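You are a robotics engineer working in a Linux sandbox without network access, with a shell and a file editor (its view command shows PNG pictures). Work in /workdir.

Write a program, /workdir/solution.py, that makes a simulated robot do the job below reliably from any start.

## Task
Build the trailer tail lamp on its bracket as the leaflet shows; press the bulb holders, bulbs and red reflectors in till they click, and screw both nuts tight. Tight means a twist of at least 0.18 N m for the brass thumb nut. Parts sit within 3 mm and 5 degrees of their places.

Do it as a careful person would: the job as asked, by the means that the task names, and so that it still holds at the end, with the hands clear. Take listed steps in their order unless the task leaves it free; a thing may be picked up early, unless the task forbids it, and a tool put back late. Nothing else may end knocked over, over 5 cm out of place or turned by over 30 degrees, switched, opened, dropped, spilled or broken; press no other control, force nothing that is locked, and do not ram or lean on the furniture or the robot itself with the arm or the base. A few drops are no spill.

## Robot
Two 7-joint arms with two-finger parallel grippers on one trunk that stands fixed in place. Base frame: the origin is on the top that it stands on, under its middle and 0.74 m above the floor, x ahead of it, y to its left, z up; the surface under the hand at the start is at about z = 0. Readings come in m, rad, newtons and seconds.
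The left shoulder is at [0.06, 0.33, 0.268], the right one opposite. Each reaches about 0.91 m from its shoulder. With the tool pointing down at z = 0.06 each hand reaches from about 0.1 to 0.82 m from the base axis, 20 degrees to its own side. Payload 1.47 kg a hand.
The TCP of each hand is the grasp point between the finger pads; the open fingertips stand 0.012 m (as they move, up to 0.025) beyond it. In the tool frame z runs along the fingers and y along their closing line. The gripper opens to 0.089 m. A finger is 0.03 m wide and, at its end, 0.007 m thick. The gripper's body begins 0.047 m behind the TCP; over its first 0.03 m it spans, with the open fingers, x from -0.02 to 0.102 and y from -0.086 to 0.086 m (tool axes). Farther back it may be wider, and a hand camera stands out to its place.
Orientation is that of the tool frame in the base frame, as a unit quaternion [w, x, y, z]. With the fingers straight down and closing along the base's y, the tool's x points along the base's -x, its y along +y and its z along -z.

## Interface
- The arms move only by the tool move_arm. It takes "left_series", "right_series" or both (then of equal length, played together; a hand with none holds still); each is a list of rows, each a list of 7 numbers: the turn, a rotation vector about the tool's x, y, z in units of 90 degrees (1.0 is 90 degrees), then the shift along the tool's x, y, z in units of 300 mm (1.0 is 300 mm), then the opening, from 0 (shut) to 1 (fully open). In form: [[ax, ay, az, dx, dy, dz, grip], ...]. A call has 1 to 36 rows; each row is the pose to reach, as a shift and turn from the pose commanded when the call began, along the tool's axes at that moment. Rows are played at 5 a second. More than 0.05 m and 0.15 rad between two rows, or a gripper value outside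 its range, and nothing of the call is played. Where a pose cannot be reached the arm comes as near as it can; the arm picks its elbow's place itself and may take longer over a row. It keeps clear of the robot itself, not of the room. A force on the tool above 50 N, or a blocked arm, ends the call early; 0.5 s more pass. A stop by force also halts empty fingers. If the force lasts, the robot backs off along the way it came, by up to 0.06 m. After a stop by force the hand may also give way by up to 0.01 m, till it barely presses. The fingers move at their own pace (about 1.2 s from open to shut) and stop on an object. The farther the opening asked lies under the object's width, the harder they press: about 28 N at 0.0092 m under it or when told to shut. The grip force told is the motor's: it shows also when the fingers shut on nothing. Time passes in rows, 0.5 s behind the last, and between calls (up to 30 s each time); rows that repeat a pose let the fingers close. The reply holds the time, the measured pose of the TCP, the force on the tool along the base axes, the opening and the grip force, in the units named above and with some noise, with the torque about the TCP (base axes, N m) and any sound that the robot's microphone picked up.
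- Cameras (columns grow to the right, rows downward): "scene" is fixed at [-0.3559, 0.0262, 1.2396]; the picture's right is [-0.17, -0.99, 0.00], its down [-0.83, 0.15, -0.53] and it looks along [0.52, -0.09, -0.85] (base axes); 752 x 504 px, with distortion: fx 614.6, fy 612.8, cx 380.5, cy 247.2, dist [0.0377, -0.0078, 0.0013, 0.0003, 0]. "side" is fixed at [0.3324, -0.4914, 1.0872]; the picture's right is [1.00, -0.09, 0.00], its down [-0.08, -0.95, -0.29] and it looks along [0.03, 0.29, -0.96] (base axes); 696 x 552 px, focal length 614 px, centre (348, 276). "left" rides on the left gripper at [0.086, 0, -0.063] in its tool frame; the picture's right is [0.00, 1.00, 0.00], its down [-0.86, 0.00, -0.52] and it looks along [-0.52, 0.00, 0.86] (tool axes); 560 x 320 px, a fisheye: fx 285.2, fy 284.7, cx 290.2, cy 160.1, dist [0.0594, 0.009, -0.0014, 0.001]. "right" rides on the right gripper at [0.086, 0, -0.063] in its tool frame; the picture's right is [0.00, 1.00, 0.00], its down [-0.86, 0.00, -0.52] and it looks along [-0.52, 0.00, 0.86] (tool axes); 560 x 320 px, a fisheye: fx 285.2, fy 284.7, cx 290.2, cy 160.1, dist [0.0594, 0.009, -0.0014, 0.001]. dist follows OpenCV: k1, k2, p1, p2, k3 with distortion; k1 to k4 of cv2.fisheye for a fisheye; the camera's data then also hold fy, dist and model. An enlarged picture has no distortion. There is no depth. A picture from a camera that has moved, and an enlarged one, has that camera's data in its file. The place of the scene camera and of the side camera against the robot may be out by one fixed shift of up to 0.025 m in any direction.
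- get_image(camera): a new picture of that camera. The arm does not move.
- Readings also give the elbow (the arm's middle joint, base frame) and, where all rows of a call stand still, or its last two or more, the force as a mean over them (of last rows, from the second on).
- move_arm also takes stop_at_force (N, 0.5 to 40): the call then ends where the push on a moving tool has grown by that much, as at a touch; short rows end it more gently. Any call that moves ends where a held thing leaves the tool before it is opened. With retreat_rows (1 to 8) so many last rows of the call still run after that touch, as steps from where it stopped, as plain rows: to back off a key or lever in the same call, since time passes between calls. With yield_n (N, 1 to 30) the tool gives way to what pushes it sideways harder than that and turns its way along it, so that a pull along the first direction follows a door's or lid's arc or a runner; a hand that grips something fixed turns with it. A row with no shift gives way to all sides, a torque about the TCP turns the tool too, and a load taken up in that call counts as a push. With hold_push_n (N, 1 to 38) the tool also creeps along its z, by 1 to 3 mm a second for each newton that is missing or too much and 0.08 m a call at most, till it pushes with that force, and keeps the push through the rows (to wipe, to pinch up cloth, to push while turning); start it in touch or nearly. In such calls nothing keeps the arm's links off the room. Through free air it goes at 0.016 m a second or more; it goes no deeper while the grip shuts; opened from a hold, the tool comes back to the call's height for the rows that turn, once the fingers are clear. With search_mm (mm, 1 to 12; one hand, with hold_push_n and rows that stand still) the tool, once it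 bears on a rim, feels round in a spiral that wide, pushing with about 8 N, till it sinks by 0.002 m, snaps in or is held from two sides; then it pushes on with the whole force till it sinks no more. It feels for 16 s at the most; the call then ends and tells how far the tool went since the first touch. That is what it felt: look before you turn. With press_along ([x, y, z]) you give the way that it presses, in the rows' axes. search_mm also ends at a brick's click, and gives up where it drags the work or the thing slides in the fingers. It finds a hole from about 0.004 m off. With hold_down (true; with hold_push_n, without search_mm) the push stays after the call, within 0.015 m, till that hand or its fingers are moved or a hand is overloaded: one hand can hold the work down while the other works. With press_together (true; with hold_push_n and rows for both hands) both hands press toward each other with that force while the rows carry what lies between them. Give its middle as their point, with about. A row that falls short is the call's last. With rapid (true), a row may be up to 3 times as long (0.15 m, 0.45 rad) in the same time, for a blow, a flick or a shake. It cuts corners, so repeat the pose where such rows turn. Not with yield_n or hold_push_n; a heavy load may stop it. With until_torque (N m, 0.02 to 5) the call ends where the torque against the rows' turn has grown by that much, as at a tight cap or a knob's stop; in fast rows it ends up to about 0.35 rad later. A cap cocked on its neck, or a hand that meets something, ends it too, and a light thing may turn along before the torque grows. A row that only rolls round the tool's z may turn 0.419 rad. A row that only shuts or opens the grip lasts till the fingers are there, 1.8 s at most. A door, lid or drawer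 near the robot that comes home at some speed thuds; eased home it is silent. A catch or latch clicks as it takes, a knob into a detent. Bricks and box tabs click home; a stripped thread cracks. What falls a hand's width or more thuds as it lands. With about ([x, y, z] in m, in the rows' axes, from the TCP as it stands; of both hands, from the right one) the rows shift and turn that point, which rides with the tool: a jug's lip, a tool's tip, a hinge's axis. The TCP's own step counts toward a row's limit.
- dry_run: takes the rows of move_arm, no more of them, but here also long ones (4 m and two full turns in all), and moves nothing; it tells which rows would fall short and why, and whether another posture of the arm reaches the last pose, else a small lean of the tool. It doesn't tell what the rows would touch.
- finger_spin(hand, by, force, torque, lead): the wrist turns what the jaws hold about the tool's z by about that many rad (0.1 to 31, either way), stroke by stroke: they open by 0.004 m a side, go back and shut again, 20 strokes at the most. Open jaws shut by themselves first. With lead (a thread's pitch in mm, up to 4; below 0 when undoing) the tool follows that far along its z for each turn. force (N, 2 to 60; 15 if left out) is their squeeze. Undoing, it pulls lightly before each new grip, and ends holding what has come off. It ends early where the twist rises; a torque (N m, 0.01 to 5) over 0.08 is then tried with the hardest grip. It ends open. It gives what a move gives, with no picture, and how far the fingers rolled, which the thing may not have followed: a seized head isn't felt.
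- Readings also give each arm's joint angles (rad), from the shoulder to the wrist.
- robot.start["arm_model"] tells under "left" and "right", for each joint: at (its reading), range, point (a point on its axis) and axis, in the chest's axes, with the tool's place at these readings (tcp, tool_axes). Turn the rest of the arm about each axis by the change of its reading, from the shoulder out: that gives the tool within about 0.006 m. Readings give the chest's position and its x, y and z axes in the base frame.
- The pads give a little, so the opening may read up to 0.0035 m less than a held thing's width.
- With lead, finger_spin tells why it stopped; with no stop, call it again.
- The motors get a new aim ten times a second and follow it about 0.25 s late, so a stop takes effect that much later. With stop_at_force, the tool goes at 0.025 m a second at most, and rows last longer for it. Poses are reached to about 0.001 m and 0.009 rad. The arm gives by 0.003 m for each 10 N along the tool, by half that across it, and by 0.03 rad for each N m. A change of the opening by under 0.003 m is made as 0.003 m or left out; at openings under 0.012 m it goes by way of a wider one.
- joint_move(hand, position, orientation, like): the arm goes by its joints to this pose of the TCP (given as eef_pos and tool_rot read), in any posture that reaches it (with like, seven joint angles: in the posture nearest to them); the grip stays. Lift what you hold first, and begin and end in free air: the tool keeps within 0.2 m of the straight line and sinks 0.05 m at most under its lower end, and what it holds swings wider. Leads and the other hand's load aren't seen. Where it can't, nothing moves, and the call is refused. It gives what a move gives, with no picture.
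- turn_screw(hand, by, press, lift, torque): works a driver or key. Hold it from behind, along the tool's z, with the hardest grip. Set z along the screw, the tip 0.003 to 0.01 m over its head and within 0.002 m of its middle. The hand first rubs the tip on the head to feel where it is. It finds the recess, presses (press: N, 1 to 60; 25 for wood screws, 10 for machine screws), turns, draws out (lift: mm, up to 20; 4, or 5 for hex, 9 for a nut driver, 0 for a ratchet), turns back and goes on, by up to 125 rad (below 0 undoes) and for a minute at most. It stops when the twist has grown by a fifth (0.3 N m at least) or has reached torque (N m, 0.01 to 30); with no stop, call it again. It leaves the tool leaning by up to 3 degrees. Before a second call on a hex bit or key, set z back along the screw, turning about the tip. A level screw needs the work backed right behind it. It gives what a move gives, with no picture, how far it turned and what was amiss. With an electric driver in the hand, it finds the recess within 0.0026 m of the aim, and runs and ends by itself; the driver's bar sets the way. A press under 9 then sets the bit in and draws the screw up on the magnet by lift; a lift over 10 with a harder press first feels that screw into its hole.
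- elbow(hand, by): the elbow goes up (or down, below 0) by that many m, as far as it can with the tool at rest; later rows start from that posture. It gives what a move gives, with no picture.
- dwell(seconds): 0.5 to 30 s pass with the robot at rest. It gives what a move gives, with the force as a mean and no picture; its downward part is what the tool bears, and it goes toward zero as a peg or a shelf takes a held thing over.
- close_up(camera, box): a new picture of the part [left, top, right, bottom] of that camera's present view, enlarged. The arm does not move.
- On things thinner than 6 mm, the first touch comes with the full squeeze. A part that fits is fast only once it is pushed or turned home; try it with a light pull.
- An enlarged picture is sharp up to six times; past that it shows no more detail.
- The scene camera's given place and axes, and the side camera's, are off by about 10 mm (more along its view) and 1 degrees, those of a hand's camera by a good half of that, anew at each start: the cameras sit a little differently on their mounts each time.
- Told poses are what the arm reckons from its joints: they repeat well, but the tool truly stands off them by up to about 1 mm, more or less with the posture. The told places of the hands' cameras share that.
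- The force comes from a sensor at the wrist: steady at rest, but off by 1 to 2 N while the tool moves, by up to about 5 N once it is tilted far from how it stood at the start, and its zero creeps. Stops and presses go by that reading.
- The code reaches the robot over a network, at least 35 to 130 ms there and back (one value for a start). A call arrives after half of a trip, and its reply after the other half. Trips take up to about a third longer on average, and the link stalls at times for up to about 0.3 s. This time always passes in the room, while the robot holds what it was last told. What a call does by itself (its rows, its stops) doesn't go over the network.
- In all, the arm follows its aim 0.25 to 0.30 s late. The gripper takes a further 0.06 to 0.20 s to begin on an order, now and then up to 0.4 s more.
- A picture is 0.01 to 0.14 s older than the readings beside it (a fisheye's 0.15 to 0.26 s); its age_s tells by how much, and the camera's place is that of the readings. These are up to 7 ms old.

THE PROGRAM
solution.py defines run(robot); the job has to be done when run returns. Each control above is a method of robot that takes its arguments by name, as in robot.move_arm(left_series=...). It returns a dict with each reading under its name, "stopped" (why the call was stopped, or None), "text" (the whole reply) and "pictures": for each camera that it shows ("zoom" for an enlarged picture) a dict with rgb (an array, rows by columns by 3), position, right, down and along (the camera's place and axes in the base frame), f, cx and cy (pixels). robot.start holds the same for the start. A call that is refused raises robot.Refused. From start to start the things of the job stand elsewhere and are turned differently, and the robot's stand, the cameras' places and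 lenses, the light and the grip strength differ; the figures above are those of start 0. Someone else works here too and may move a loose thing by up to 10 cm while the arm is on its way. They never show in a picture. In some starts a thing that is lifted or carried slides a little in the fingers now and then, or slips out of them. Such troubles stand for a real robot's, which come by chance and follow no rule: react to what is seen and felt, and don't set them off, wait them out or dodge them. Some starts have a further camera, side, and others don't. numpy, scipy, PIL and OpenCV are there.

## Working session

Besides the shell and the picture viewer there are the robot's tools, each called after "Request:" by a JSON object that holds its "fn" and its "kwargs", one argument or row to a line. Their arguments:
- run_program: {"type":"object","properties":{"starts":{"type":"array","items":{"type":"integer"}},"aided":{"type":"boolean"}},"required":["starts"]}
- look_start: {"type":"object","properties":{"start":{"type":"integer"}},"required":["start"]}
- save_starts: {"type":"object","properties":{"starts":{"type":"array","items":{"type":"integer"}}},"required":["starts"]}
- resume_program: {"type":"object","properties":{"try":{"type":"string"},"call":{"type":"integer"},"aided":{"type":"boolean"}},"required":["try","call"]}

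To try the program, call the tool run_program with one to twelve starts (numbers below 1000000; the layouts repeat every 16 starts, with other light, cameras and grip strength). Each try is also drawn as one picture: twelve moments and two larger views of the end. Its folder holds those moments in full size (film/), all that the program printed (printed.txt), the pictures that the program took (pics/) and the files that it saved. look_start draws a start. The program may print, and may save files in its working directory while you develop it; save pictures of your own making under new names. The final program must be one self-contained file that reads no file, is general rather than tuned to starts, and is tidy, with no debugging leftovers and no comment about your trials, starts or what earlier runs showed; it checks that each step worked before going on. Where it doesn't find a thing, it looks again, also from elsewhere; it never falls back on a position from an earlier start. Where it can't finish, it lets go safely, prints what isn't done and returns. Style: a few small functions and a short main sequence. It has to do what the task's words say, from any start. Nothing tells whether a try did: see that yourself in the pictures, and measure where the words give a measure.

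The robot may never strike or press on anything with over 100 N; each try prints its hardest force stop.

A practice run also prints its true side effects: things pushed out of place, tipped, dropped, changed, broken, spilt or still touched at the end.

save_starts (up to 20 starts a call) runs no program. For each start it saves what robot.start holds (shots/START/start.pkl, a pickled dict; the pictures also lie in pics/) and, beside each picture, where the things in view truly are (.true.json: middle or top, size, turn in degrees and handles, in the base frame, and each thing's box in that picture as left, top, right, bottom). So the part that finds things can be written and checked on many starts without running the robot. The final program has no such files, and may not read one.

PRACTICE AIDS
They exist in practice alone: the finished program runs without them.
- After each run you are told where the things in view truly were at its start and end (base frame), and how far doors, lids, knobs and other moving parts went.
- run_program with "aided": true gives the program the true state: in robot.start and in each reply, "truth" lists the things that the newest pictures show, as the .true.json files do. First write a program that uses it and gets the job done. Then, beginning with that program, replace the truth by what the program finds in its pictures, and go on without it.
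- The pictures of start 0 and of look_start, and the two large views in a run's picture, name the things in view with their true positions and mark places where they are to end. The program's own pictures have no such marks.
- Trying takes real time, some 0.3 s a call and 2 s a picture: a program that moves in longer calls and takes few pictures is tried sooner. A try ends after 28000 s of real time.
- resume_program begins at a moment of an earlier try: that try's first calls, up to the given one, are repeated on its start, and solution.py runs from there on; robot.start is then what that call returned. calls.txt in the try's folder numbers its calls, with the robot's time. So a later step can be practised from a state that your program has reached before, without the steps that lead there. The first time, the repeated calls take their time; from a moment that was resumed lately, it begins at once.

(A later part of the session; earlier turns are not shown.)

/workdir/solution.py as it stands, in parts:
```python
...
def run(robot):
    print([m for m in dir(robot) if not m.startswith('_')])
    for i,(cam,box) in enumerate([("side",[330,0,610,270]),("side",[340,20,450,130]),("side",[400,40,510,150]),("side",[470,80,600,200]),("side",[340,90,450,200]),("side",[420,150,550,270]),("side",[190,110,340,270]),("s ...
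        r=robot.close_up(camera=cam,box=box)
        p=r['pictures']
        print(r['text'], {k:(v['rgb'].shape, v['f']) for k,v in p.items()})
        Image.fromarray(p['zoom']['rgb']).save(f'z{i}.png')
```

View /workdir/runs/002_start0/z0.png

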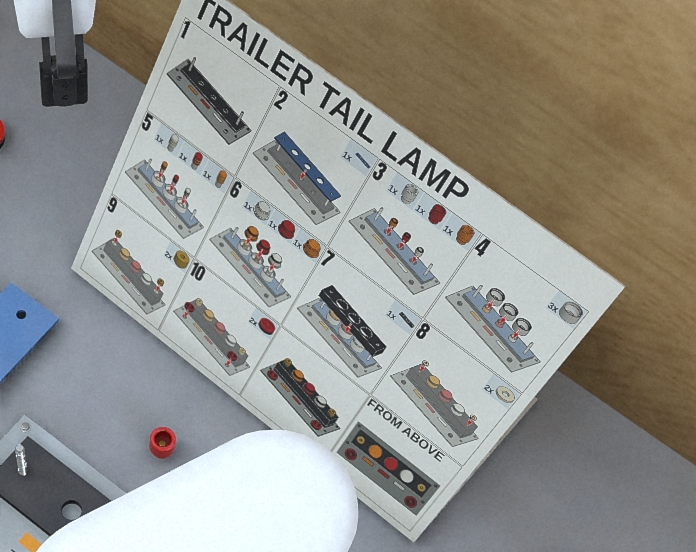

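View /tmp/m0.png

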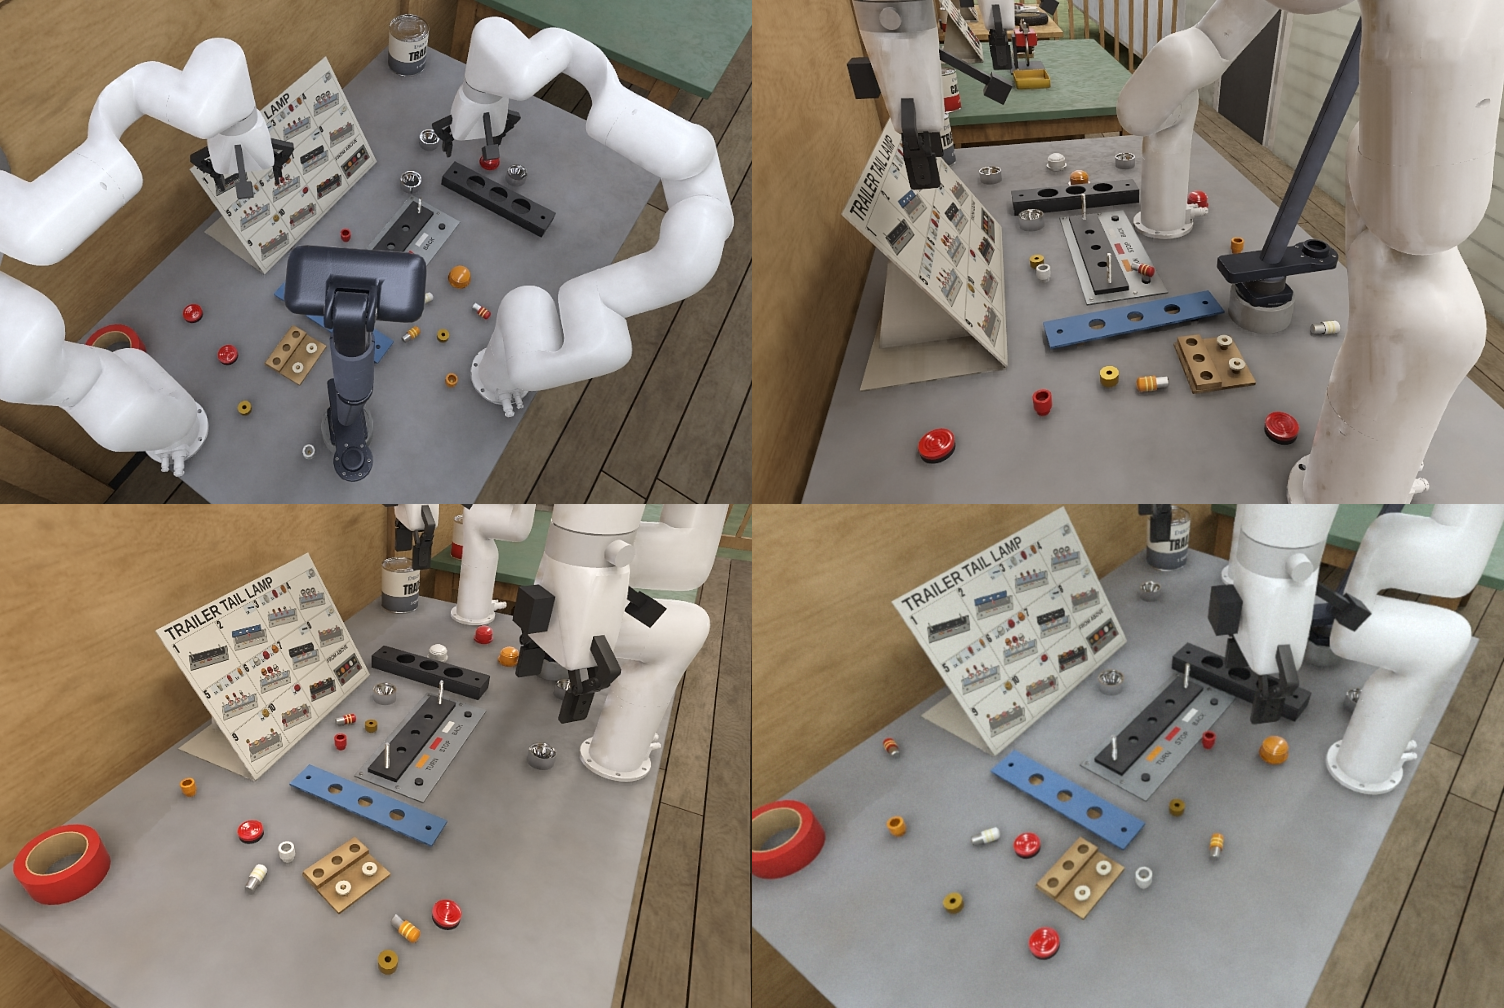

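View /tmp/m1.png

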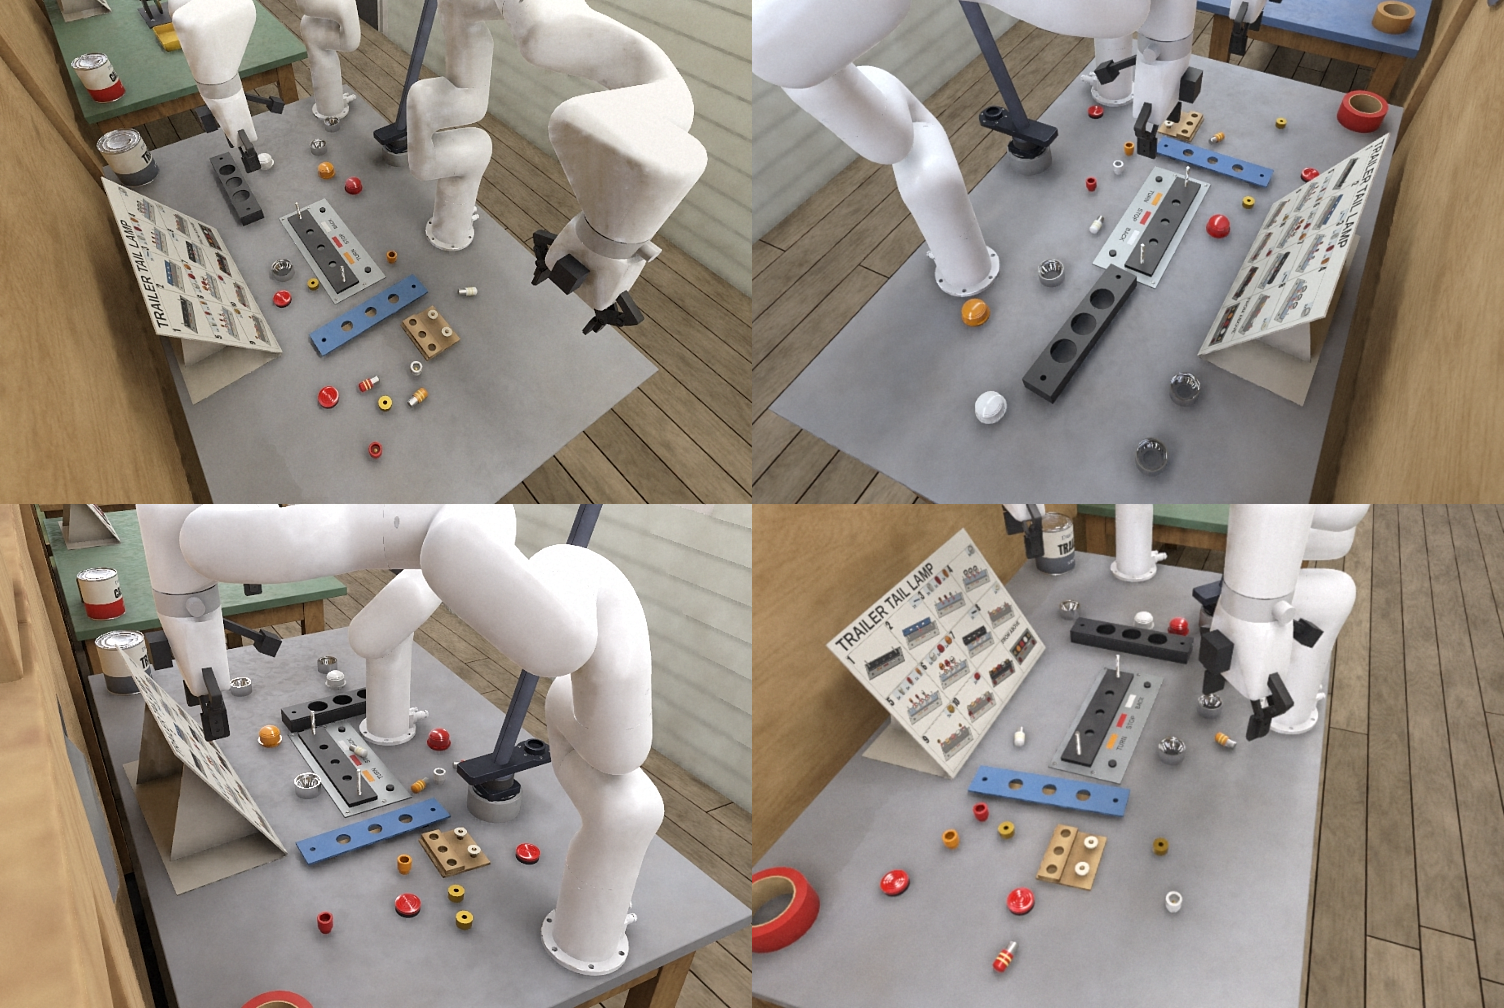

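View /tmp/m2.png

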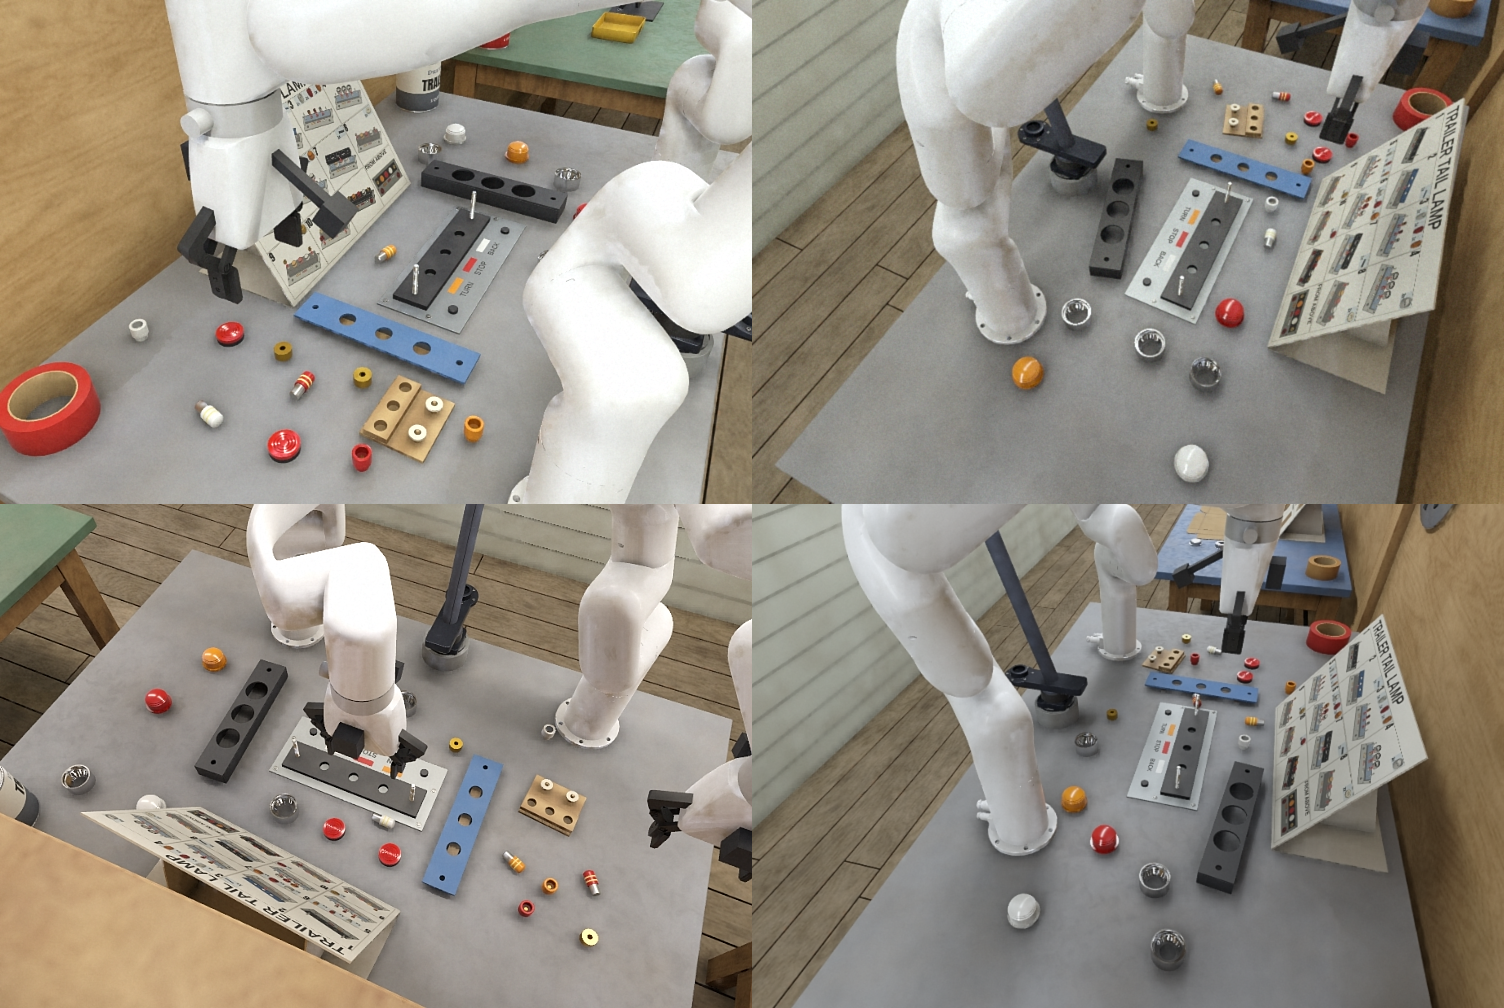

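View /tmp/m3.png

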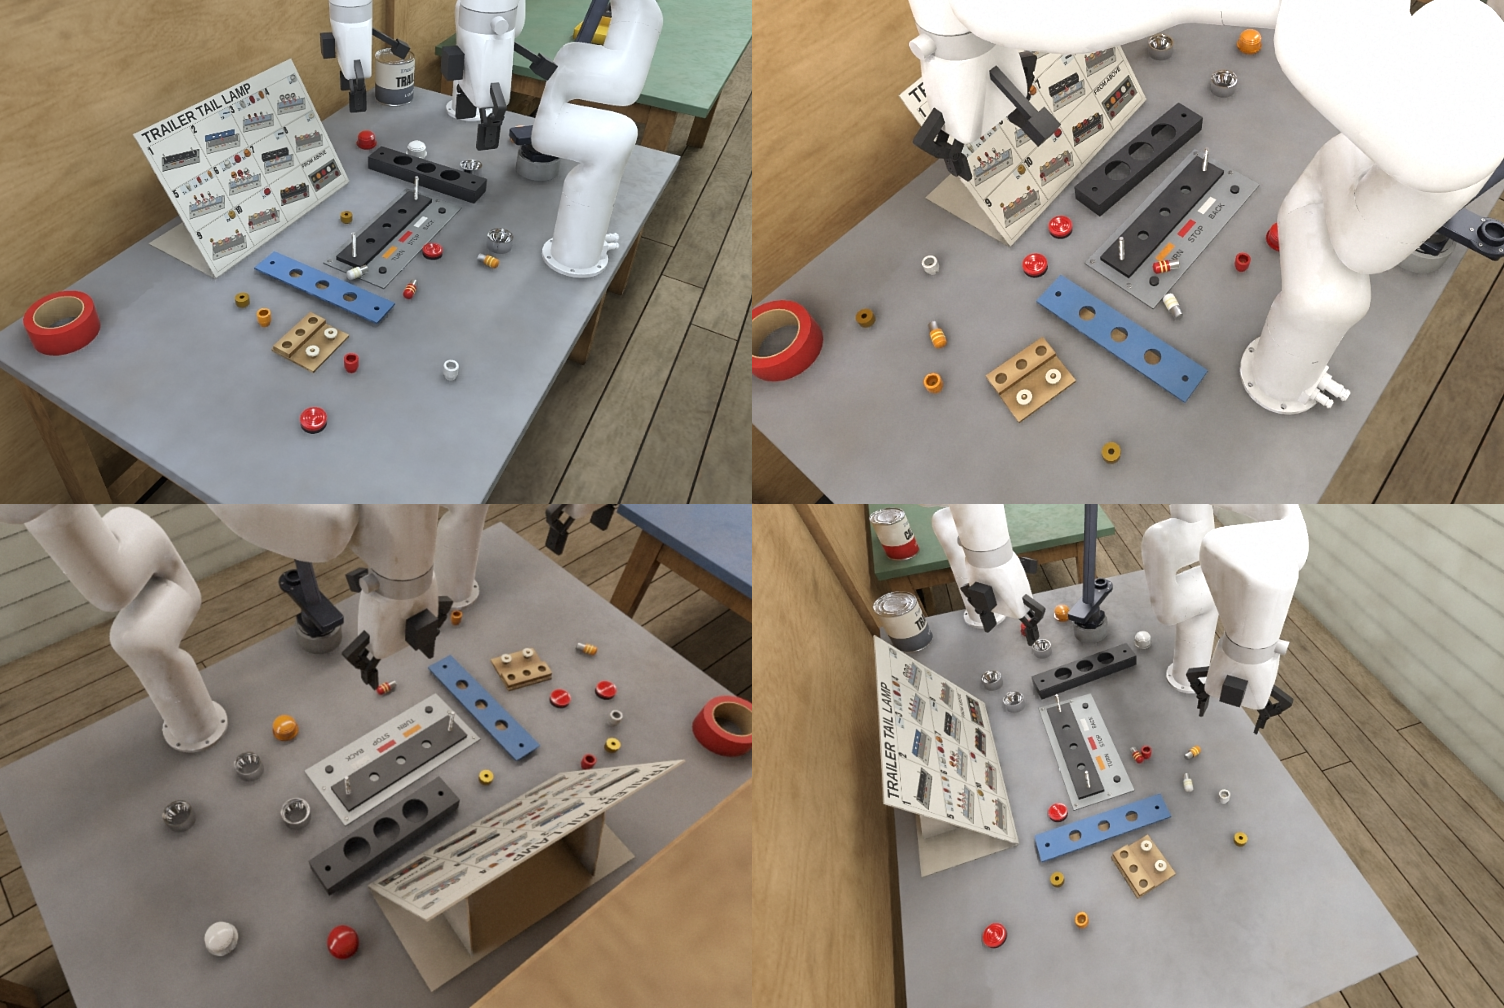

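```bash
cd /workdir/runs/002_start0; python3 - <<'EOF'
from PIL import Image
W=Image.new('RGB',(696*2,552*2))
for j,i in enumerate([1,2,4,5]):
    W.paste(Image.open(f'z{i}.png'),((j%2)*696,(j//2)*552))
W.save('/tmp/a.png')
W=Image.new('RGB',(752*2,552*2))
for j,i in enumerate([6,7,8,9]):
    W.paste(Image.open(f'z{i}.png'),((j%2)*752,(j//2)*552))
W.save('/tmp/b.png')
EOF
```

```text
(no output)
```

View /tmp/a.png

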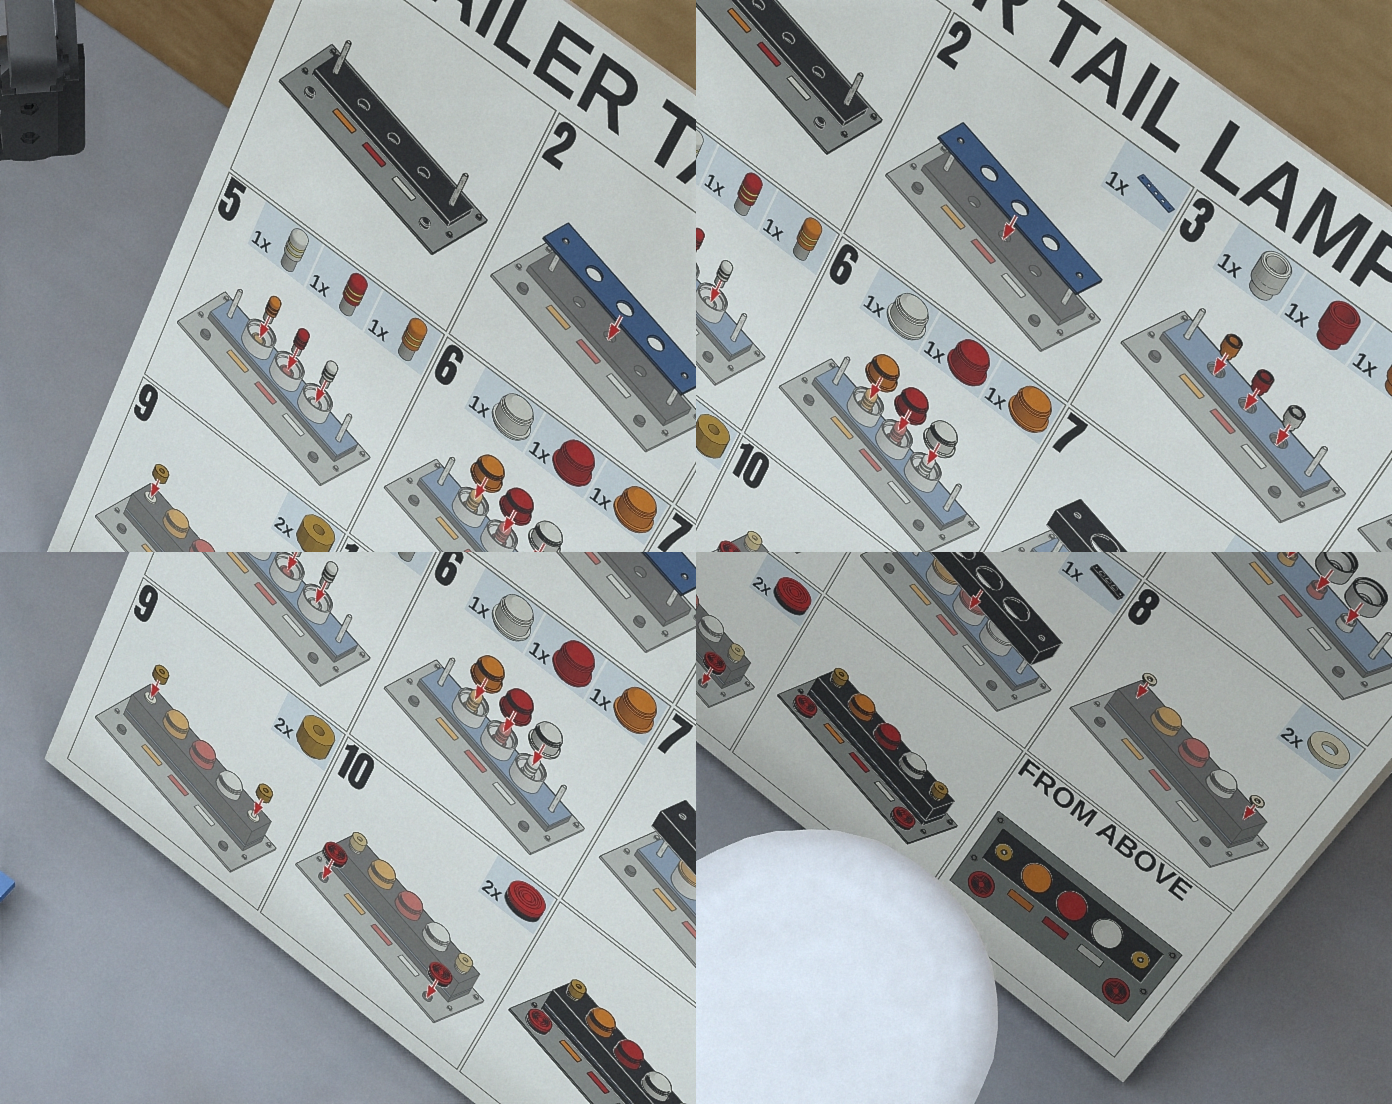

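View /tmp/b.png

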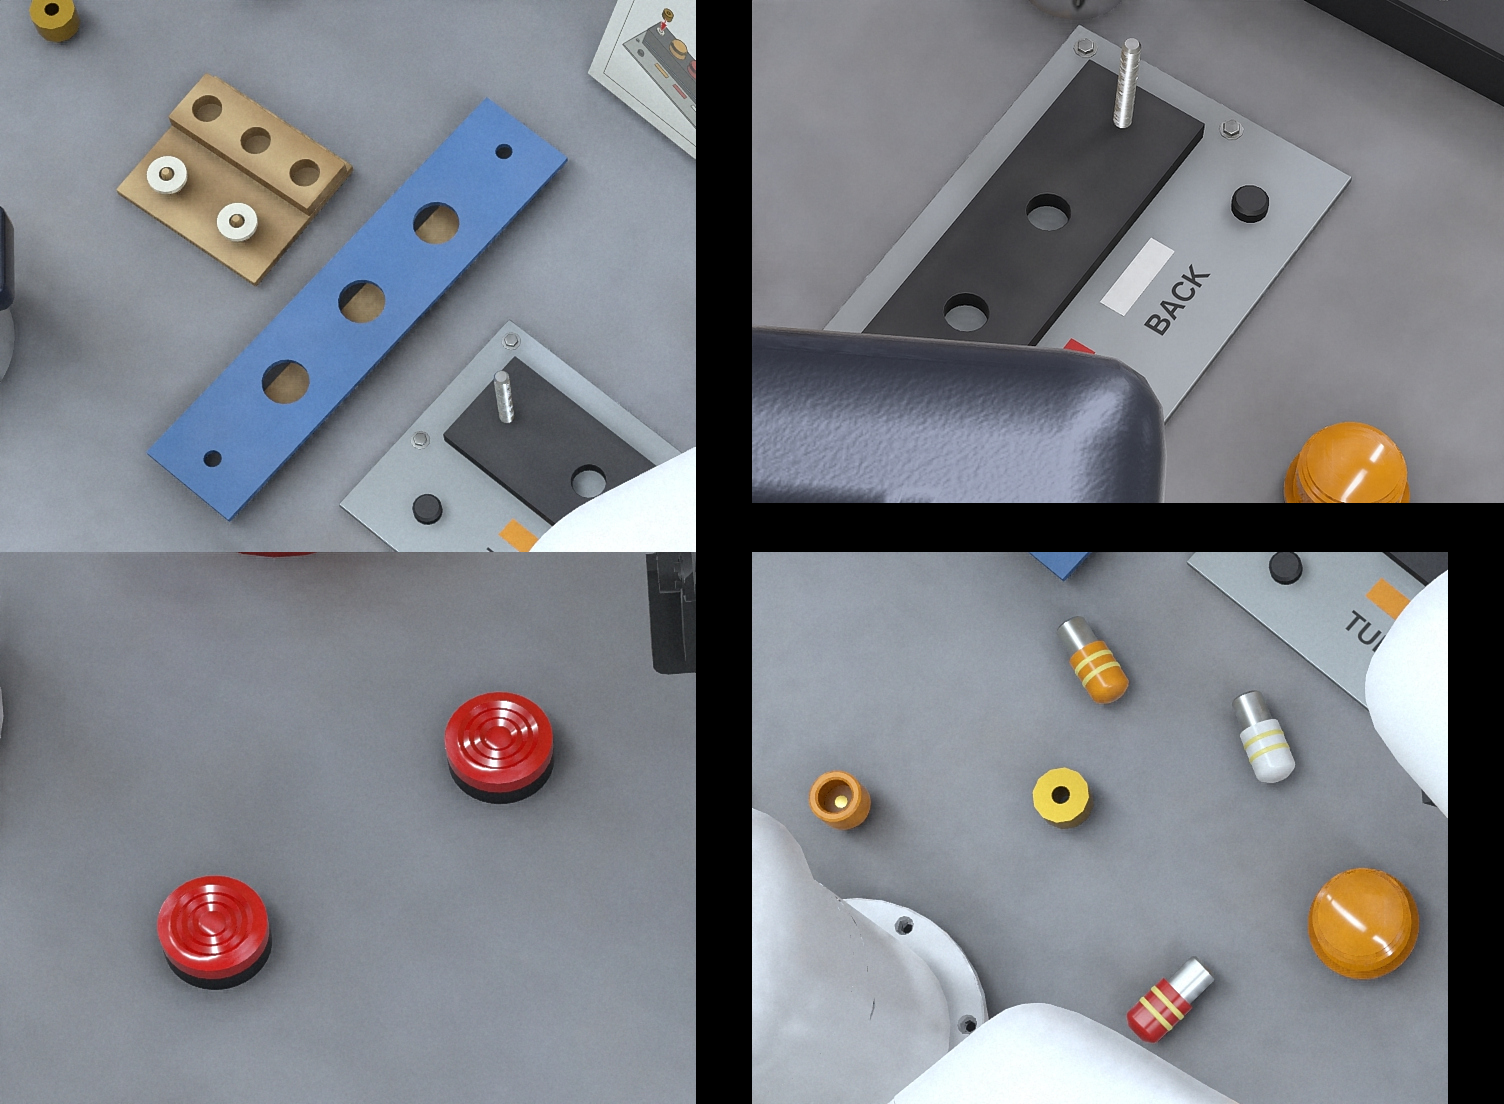

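```bash
cd /workdir; python3 - <<'EOF'
import json,glob,pickle,collections
names=collections.Counter()
for s in range(16):
    T={}
    for f in glob.glob(f'shots/{s}/pics/*.true.json'):
        j=json.load(open(f))
        for t in j['things']:
            T[(t['name'],tuple(t['centre']))]=t
    d=pickle.load(open(f'shots/{s}/start.pkl','rb'))
    print(s,len(T),d['left_eef_pos'],d['right_eef_pos'],d['left_tool_rot'],d['right_tool_rot'], d['chest position'])
    for (n,c),t in sorted(T.items()):
        names[(n,tuple(t['size']))]+=1
    print('   ',' '.join(f"{n.split()[0][0]}{n.split()[-1][:3]}{c[0]:.2f},{c[1]:.2f}"+(f"@{t['yaw']:.0f}" if t['size'][0]>.2 else '') for (n,c),t in sorted(T.items())))
print(names)
EOF
python3 -c "import matplotlib" ; python3 -c "import mujoco"; python3 -c "import torch"; python3 -c "import sklearn"; python3 -c "import skimage"; python3 --version; which gcc
```

```text
0 16 [0.375, 0.1116, 0.3576] [0.4407, -0.3231, 0.2924] [0.0, 0.0, 1.0, 0.0] [0.0, -0.001, 1.0, -0.001] [-0.0, -0.0001, 0.2678]
    bcov0.49,-0.44@46 bgas0.24,-0.00@45 ccup0.56,-0.51 ccup0.58,-0.25 ccup0.71,-0.32 nwas0.14,0.08 nwas0.18,0.05 ohol0.06,-0.22 obul0.18,-0.16 olen0.30,-0.30 rhol0.45,-0.06 rbul0.21,-0.33 rlen0.62,-0.46 whol-0.03,0.08 wbul0.26,-0.21 wlen0.72,-0.50
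1 16 [0.463, -0.0234, 0.2983] [0.3521, -0.4015, 0.3408] [0.001, 0.0, 1.0, 0.0] [0.0, 0.0, 1.0, 0.0] [0.0001, -0.0, 0.2679]
    bcov0.22,-0.47@0 bgas0.20,-0.02@3 ccup0.06,-0.67 ccup0.33,-0.39 ccup0.40,-0.65 nwas0.09,0.07 nwas0.09,0.12 ohol-0.04,-0.19 obul0.21,0.11 olen0.20,-0.57 rhol0.36,0.12 rbul0.15,-0.15 rlen-0.04,-0.39 whol0.33,-0.18 wbul-0.08,0.07 wlen0.23,-0.69
2 16 [0.3713, 0.4993, 0.3235] [0.3876, 0.054, 0.3331] [0.0, 0.0, 1.0, -0.001] [0.0, 0.0, 1.0, 0.0] [0.0, 0.0, 0.2679]
    bcov0.30,-0.05@-47 bgas0.55,0.32@-46 ccup0.03,0.10 ccup0.20,0.30 ccup0.42,0.01 nwas0.58,0.47 nwas0.62,0.49 ohol0.84,0.21 obul0.56,0.57 olen0.08,-0.06 rhol0.56,0.15 rbul0.53,0.08 rlen0.09,-0.18 whol0.69,0.40 wbul0.74,0.43 wlen0.25,-0.12
3 16 [0.3573, 0.4518, 0.3315] [0.388, 0.0518, 0.344] [0.0, 0.0, 1.0, 0.0] [0.0, 0.0, 1.0, 0.0] [0.0002, -0.0001, 0.268]
    bcov0.21,0.08@-46 bgas0.58,0.32@-45 ccup-0.00,0.18 ccup0.32,-0.29 ccup0.46,0.04 nwas0.54,0.47 nwas0.57,0.50 ohol0.84,0.34 obul0.36,0.45 olen0.20,0.28 rhol0.31,0.23 rbul0.88,0.15 rlen0.16,-0.02 whol0.48,0.49 wbul0.71,0.37 wlen0.10,-0.19
4 16 [0.1868, 0.7099, 0.3079] [0.4547, 0.0837, 0.2732] [0.0, 0.0, 1.0, 0.0] [0.0, 0.0, 1.0, 0.0] [-0.0001, 0.0, 0.268]
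    bcov0.47,-0.13@-92 bgas0.36,0.43@2 ccup0.10,-0.24 ccup0.19,-0.16 ccup0.48,0.21 nwas0.25,0.51 nwas0.25,0.56 ohol0.24,0.33 obul0.38,0.64 olen0.22,-0.05 rhol0.50,0.68 rbul0.45,0.56 rlen0.19,0.05 whol0.35,0.59 wbul0.14,0.50 wlen0.36,-0.19
5 16 [0.4073, 0.2202, 0.3091] [0.3722, -0.1225, 0.3139] [0.0, 0.0, 1.0, 0.0] [0.001, 0.0, 1.0, 0.0] [0.0002, 0.0001, 0.2679]
    bcov0.34,-0.35@85 bgas0.40,0.17@0 ccup0.22,-0.27 ccup0.54,-0.51 ccup0.55,-0.38 nwas0.25,0.25 nwas0.25,0.30 ohol0.20,0.13 obul0.38,0.26 olen0.14,-0.41 rhol0.17,-0.02 rbul0.16,0.33 rlen0.48,-0.01 whol0.21,0.06 wbul0.24,-0.12 wlen0.27,-0.55
6 16 [0.5029, 0.0198, 0.3489] [0.3218, -0.4076, 0.3645] [0.0, 0.001, 1.0, 0.0] [0.0, 0.001, 1.0, 0.0] [0.0, 0.0, 0.268]
    bcov0.12,-0.45@2 bgas0.24,-0.02@1 ccup0.07,-0.67 ccup0.30,-0.20 ccup0.30,-0.65 nwas0.11,0.06 nwas0.11,0.10 ohol0.23,0.08 obul0.10,-0.11 olen0.31,-0.40 rhol0.40,0.14 rbul-0.01,-0.13 rlen-0.01,-0.23 whol0.05,-0.11 wbul0.16,-0.27 wlen0.08,-0.58
7 16 [0.3742, 0.5204, 0.3022] [0.463, 0.0087, 0.3271] [0.0, 0.0, 1.0, 0.0] [0.001, -0.001, 1.0, 0.001] [0.0, -0.0001, 0.2679]
    bcov0.23,-0.02@-45 bgas0.57,0.30@-40 ccup0.19,0.25 ccup0.30,-0.21 ccup0.33,0.32 nwas0.56,0.44 nwas0.59,0.48 ohol0.75,0.33 obul0.22,0.34 olen0.10,0.16 rhol0.69,0.30 rbul0.74,0.55 rlen0.11,-0.02 whol0.49,0.60 wbul0.57,0.15 wlen0.17,-0.08
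8 16 [0.3931, 0.3914, 0.2986] [0.4602, -0.0529, 0.3619] [0.0, 0.001, 1.0, 0.0] [0.001, 0.0, 1.0, 0.001] [0.0, 0.0001, 0.268]
    bcov0.37,-0.28@0 bgas0.37,0.17@0 ccup0.20,-0.10 ccup0.25,-0.39 ccup0.54,-0.36 nwas0.25,0.26 nwas0.25,0.31 ohol0.19,0.27 obul0.46,-0.00 olen0.38,-0.45 rhol0.29,0.37 rbul0.42,0.31 rlen0.18,-0.28 whol0.69,0.34 wbul0.50,0.41 wlen0.53,-0.46
9 16 [0.4328, 0.4171, 0.3349] [0.4629, -0.0055, 0.3596] [0.0, 0.0, 1.0, 0.0] [0.0, 0.001, 1.0, 0.0] [0.0001, -0.0, 0.2679]
    bcov0.14,-0.06@107 bgas0.32,0.17@0 ccup0.17,-0.29 ccup0.31,-0.29 ccup0.42,-0.29 nwas0.24,0.34 nwas0.25,0.30 ohol0.44,0.23 obul0.17,0.41 olen0.15,-0.42 rhol0.51,0.35 rbul0.32,0.44 rlen0.41,-0.17 whol0.41,0.10 wbul0.43,0.02 wlen0.45,-0.43
10 16 [0.4615, 0.4456, 0.3593] [0.4622, 0.0223, 0.2884] [0.001, 0.0, 1.0, 0.0] [0.0, 0.001, 1.0, 0.0] [-0.0001, -0.0001, 0.268]
    bcov0.34,-0.31@-177 bgas0.37,0.17@0 ccup0.17,-0.03 ccup0.48,-0.14 ccup0.58,-0.52 nwas0.24,0.29 nwas0.25,0.34 ohol0.43,0.35 obul0.41,0.28 olen0.23,-0.45 rhol0.48,0.32 rbul0.39,0.41 rlen0.37,-0.49 whol0.12,0.26 wbul0.43,0.04 wlen0.58,-0.36
11 16 [0.4078, 0.3871, 0.3367] [0.3817, -0.0874, 0.3226] [0.0, 0.0, 1.0, 0.0] [0.0, 0.0, 1.0, 0.0] [-0.0002, 0.0, 0.2679]
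    bcov0.44,-0.23@-97 bgas0.32,0.18@-1 ccup0.10,-0.09 ccup0.32,-0.39 ccup0.37,-0.49 nwas0.17,0.28 nwas0.18,0.33 ohol0.53,0.23 obul0.46,0.08 olen0.13,-0.25 rhol0.28,0.31 rbul0.31,0.13 rlen0.22,-0.33 whol0.44,-0.00 wbul0.33,0.37 wlen0.13,-0.49
12 16 [0.3316, 0.4288, 0.3749] [0.454, 0.0881, 0.28] [0.0, 0.0, 1.0, 0.0] [0.0, 0.0, 1.0, 0.0] [0.0001, -0.0002, 0.268]
    bcov0.27,-0.01@-45 bgas0.56,0.32@-45 ccup-0.07,0.12 ccup0.16,-0.02 ccup0.19,0.26 nwas0.57,0.45 nwas0.60,0.49 ohol0.68,0.39 obul0.23,0.31 olen-0.01,-0.14 rhol0.55,0.53 rbul0.40,0.36 rlen0.37,-0.20 whol0.39,0.57 wbul0.49,0.30 wlen0.26,-0.12
13 16 [0.4438, 0.4636, 0.3619] [0.4623, 0.0182, 0.351] [0.001, 0.001, 1.0, -0.001] [0.0, 0.0, 1.0, 0.0] [-0.0, -0.0001, 0.268]
    bcov0.48,0.13@85 bgas0.29,0.43@1 ccup0.23,-0.33 ccup0.47,-0.13 ccup0.63,-0.14 nwas0.32,0.55 nwas0.33,0.59 ohol0.45,0.66 obul0.51,0.60 olen0.49,-0.27 rhol0.21,0.21 rbul0.30,0.29 rlen0.18,0.12 whol0.60,0.52 wbul0.25,0.34 wlen0.11,-0.06
14 16 [0.3624, 0.2883, 0.3627] [0.3852, -0.0742, 0.3235] [0.0, -0.001, 1.0, 0.0] [0.0, 0.001, 1.0, 0.0] [-0.0001, 0.0001, 0.2679]
    bcov0.48,-0.16@90 bgas0.36,0.16@-1 ccup0.21,-0.29 ccup0.23,-0.44 ccup0.35,-0.27 nwas0.30,0.28 nwas0.32,0.33 ohol0.14,0.27 obul0.38,0.44 olen0.18,-0.19 rhol0.58,0.23 rbul0.21,0.03 rlen0.58,-0.33 whol0.54,0.35 wbul0.12,0.22 wlen0.47,-0.48
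15 16 [0.399, 0.5017, 0.2776] [0.3878, 0.0563, 0.3076] [0.0, 0.0, 1.0, 0.0] [0.0, 0.0, 1.0, 0.0] [0.0, 0.0, 0.268]
    bcov0.17,0.07@142 bgas0.56,0.32@-45 ccup0.13,-0.08 ccup0.29,-0.14 ccup0.34,-0.04 nwas0.57,0.42 nwas0.60,0.46 ohol0.75,0.37 obul0.30,0.43 olen-0.03,-0.11 rhol0.35,0.33 rbul0.36,0.31 rlen0.07,-0.17 whol0.39,0.53 wbul0.39,0.44 wlen-0.01,0.16
Counter({('chrome reflector cup', (0.051, 0.051, 0.026)): 48, ('nylon washer', (0.022, 0.022, 0.003)): 32, ('black lamp cover', (0.28, 0.06, 0.034)): 16, ('blue lamp gasket', (0.28, 0.06, 0.004)): 16, ('orange bulb holder', (0.024, 0.024, 0.028)): 16, ('orange lamp bulb', (0.019, 0.019, 0.043)): 16, ('orange lamp lens', (0.051, 0.051, 0.038)): 16, ('red bulb holder', (0.024, 0.024, 0.028)): 16, ('red lamp bulb', (0.019, 0.019, 0.043)): 16, ('red lamp lens', (0.051, 0.051, 0.038)): 16, ('white bulb holder', (0.024, 0.024, 0.028)): 16, ('white lamp bulb', (0.019, 0.019, 0.043)): 16, ('white lamp lens', (0.051, 0.051, 0.038)): 16})
Python 3.13.15Traceback (most recent call last):
  File "<string>", line 1, in <module>
    import matplotlib
ModuleNotFoundError: No module named 'matplotlib'
Traceback (most recent call last):
  File "<string>", line 1, in <module>
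    import torch
ModuleNotFoundError: No module named 'torch'
Traceback (most recent call last):
  File "<string>", line 1, in <module>
    import sklearn
ModuleNotFoundError: No module named 'sklearn'
Traceback (most recent call last):
  File "<string>", line 1, in <module>
    import skimage
ModuleNotFoundError: No module named 'skimage'
which: no gcc in (/usr/local/sbin:/usr/local/bin:/usr/sbin:/usr/bin:/sbin:/bin)
```

Request:
{"fn": "save_starts", "kwargs": {
  "starts": [16,17,18,19,20,21,22,23,24,25,26,27,28,29,30,31]
}}

```text
shots/16: start.pkl, pics/000_scene.true.json, pics/000_right.true.json, pics/000_left.true.json, pics/000_side.true.json
shots/17: start.pkl, pics/000_scene.true.json, pics/000_right.true.json, pics/000_left.true.json, pics/000_side.true.json
shots/18: start.pkl, pics/000_scene.true.json, pics/000_right.true.json, pics/000_left.true.json, pics/000_side.true.json
shots/19: start.pkl, pics/000_scene.true.json, pics/000_right.true.json, pics/000_left.true.json, pics/000_side.true.json
shots/20: start.pkl, pics/000_scene.true.json, pics/000_right.true.json, pics/000_left.true.json, pics/000_side.true.json
shots/21: start.pkl, pics/000_scene.true.json, pics/000_right.true.json, pics/000_left.true.json, pics/000_side.true.json
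shots/22: start.pkl, pics/000_scene.true.json, pics/000_right.true.json, pics/000_left.true.json, pics/000_side.true.json
shots/23: start.pkl, pics/000_scene.true.json, pics/000_right.true.json, pics/000_left.true.json, pics/000_side.true.json
shots/24: start.pkl, pics/000_scene.true.json, pics/000_right.true.json, pics/000_left.true.json, pics/000_side.true.json
shots/25: start.pkl, pics/000_scene.true.json, pics/000_right.true.json, pics/000_left.true.json, pics/000_side.true.json
shots/26: start.pkl, pics/000_scene.true.json, pics/000_right.true.json, pics/000_left.true.json, pics/000_side.true.json
shots/27: start.pkl, pics/000_scene.true.json, pics/000_right.true.json, pics/000_left.true.json, pics/000_side.true.json
shots/28: start.pkl, pics/000_scene.true.json, pics/000_right.true.json, pics/000_left.true.json, pics/000_side.true.json
shots/29: start.pkl, pics/000_scene.true.json, pics/000_right.true.json, pics/000_left.true.json, pics/000_side.true.json
shots/30: start.pkl, pics/000_scene.true.json, pics/000_right.true.json, pics/000_left.true.json, pics/000_side.true.json
shots/31: start.pkl, pics/000_scene.true.json, pics/000_right.true.json, pics/000_left.true.json, pics/000_side.true.json
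```

```bash
mkdir -p /workdir/dev; cd /workdir; cat > dev/util.py <<'EOF'
import json,glob,pickle,numpy as np,cv2
from PIL import Image
def start(s): return pickle.load(open(f'/workdir/shots/{s}/start.pkl','rb'))
def truth(s):
    T={}
    for f in glob.glob(f'/workdir/shots/{s}/pics/*.true.json'):
        for t in json.load(open(f))['things']: T[(t['name'],tuple(t['centre']))]=t
    return list(T.values())
def loadpic(base):
    p=json.load(open(base+'.json'))
    for k in ('position','right','down','along','dist'):
        if k in p: p[k]=np.array(p[k])
    p['rgb']=np.array(Image.open(base+'.png').convert('RGB'))
    return p
def project(p,P):
    d=np.asarray(P,float)-p['position']
    x,y,z=d@p['right'],d@p['down'],d@p['along']
    m=p.get('model')
    if m=='fisheye':
        r=np.hypot(x,y)+1e-12; t=np.arctan2(r,z); k=p['dist']
        td=t*(1+k[0]*t**2+k[1]*t**4+k[2]*t**6+k[3]*t**8)
        u,v=x/r*td,y/r*td
    else:
        z=np.where(z>1e-3,z,1e-3)
        u,v=x/z,y/z
        if m=='radial':
            k=p['dist']; r2=np.minimum(u*u+v*v,2); s=1+k[0]*r2+k[1]*r2**2+k[4]*r2**3
            u,v=u*s+2*k[2]*u*v+k[3]*(r2+2*u*u), v*s+k[2]*(r2+2*v*v)+2*k[3]*u*v
    return np.stack([p['f']*u+p['cx'],p.get('fy',p['f'])*v+p['cy']],-1)
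def ortho(p,x0,x1,y0,y1,res,z=0):
    X,Y=np.meshgrid(np.arange(x1,x0,-res),np.arange(y1,y0,-res),indexing='ij')
    uv=project(p,np.stack([X,Y,np.full_like(X,z)],-1)).astype(np.float32)
    return cv2.remap(p['rgb'],uv[...,0],uv[...,1],cv2.INTER_LINEAR)
def tile(ims,n,path):
    h=max(i.shape[0] for i in ims); w=max(i.shape[1] for i in ims)
    W=np.zeros(((len(ims)+n-1)//n*h,n*w,3),np.uint8)
    for k,i in enumerate(ims): W[k//n*h:k//n*h+i.shape[0],k%n*w:k%n*w+i.shape[1]]=i
    Image.fromarray(W).save(path)
EOF
cd dev; python3 - <<'EOF'
from util import *
for s in range(16):
    a,b=start(s),start(s+16)
    ta={ (t['name'],tuple(t['centre'])) for t in truth(s)}; tb={ (t['name'],tuple(t['centre'])) for t in truth(s+16)}
    print(s,len(ta&tb),a['left_eef_pos'],b['left_eef_pos'],a['pictures']['scene']['position'],b['pictures']['scene']['position'],b['pictures']['side']['position'],a['pictures']['left']['cx'],b['pictures']['left']['cx'])
ims=[]
for s in range(16):
    d=start(s); res=0.0036
    im=ortho(d['pictures']['scene'],-0.25,1.05,-0.85,0.95,res)
    px=lambda x,y:(int((0.95-y)/res),int((1.05-x)/res))
    for y in (.33,-.33):
        cv2.circle(im,px(.06,y),int(.065/res),(0,255,0),1); cv2.circle(im,px(.06,y),int(.75/res),(0,255,0),1)
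    for t in truth(s): cv2.circle(im,px(*t['centre'][:2]),2,(255,0,255),-1)
    cv2.putText(im,str(s),(5,20),0,.7,(255,255,0),2)
    ims.append(im)
tile(ims[:9],3,'/tmp/a.png'); tile(ims[9:],3,'/tmp/b.png')
EOF
```

```text
0 16 [0.375, 0.1116, 0.3576] [0.3784, 0.1015, 0.3745] [-0.3559  0.0262  1.2396] [ 0.6881 -0.8894  0.7413] [ 0.1902 -0.3182  1.1114] 290.2 290.2
1 15 [0.463, -0.0234, 0.2983] [0.4621, -0.029, 0.3111] [0.3958 0.6437 0.5621] [-0.1445  0.2476  0.9908] [ 0.2353 -0.31    1.169 ] 290.2 290.2
2 16 [0.3713, 0.4993, 0.3235] [0.4004, 0.5004, 0.3219] [0.6876 0.935  0.6463] [0.6665 1.2174 0.8904] [ 0.4728 -0.0091  1.1199] 290.2 290.2
3 16 [0.3573, 0.4518, 0.3315] [0.4311, 0.4978, 0.323] [0.5778 0.9084 0.747 ] [0.5494 0.942  0.7074] [0.533  0.1688 1.1316] 290.2 290.2
4 16 [0.1868, 0.7099, 0.3079] [0.1863, 0.7099, 0.2927] [0.6037 0.8455 0.8564] [-0.5255  1.0537  0.866 ] [0.0915 0.4843 1.1195] 290.2 290.2
5 14 [0.4073, 0.2202, 0.3091] [0.4274, 0.1761, 0.2665] [ 0.6227 -0.7363  0.8559] [-0.0403  0.3743  0.9983] [ 0.511  -0.2525  1.1383] 290.2 290.2
6 16 [0.5029, 0.0198, 0.3489] [0.4634, -0.0021, 0.3075] [0.6465 0.8425 0.8222] [ 0.4203 -1.235   1.0225] [-0.1582 -0.2195  1.1236] 290.2 290.2
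7 16 [0.3742, 0.5204, 0.3022] [0.3873, 0.428, 0.2901] [0.7574 0.9432 0.8116] [0.3824 1.394  0.9324] [0.3632 0.6497 1.0967] 290.2 290.2
8 16 [0.3931, 0.3914, 0.2986] [0.3646, 0.2848, 0.3503] [0.0534 0.7377 0.689 ] [ 0.8061 -0.3674  0.9798] [-0.0818  0.0668  1.4313] 290.2 290.2
9 16 [0.4328, 0.4171, 0.3349] [0.3956, 0.4065, 0.3529] [ 0.4588 -0.619   0.8507] [0.8056 0.0207 0.9209] [-0.0109  0.013   1.0954] 290.2 290.2
10 16 [0.4615, 0.4456, 0.3593] [0.4001, 0.354, 0.3053] [0.8261 0.199  1.0017] [ 0.5974 -0.8774  1.2172] [0.1636 0.8818 0.471 ] 290.2 290.2
11 11 [0.4078, 0.3871, 0.3367] [0.4228, 0.3263, 0.2702] [ 0.4145 -0.795   0.7208] [ 0.4165 -1.0442  0.9791] [-0.4783  1.0721  1.2271] 290.2 290.2
12 16 [0.3316, 0.4288, 0.3749] [0.3528, 0.535, 0.3434] [0.6652 1.2855 0.8653] [0.6208 0.9615 0.7206] [0.029  0.2459 1.1138] 290.2 290.2
13 13 [0.4438, 0.4636, 0.3619] [0.3925, 0.5078, 0.3155] [-0.0225  0.778   0.9482] [0.7862 0.5618 1.0172] [-0.2829  0.9546  0.4653] 290.2 290.2
14 16 [0.3624, 0.2883, 0.3627] [0.3382, 0.1979, 0.3467] [ 0.7997 -0.3853  0.9232] [0.6963 0.5165 0.8664] [0.0754 0.854  0.3583] 290.2 290.2
15 16 [0.399, 0.5017, 0.2776] [0.3743, 0.5203, 0.3279] [0.9408 0.5533 0.8698] [0.6419 0.7957 0.8963] [0.386  0.0348 1.1837] 290.2 290.2
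```

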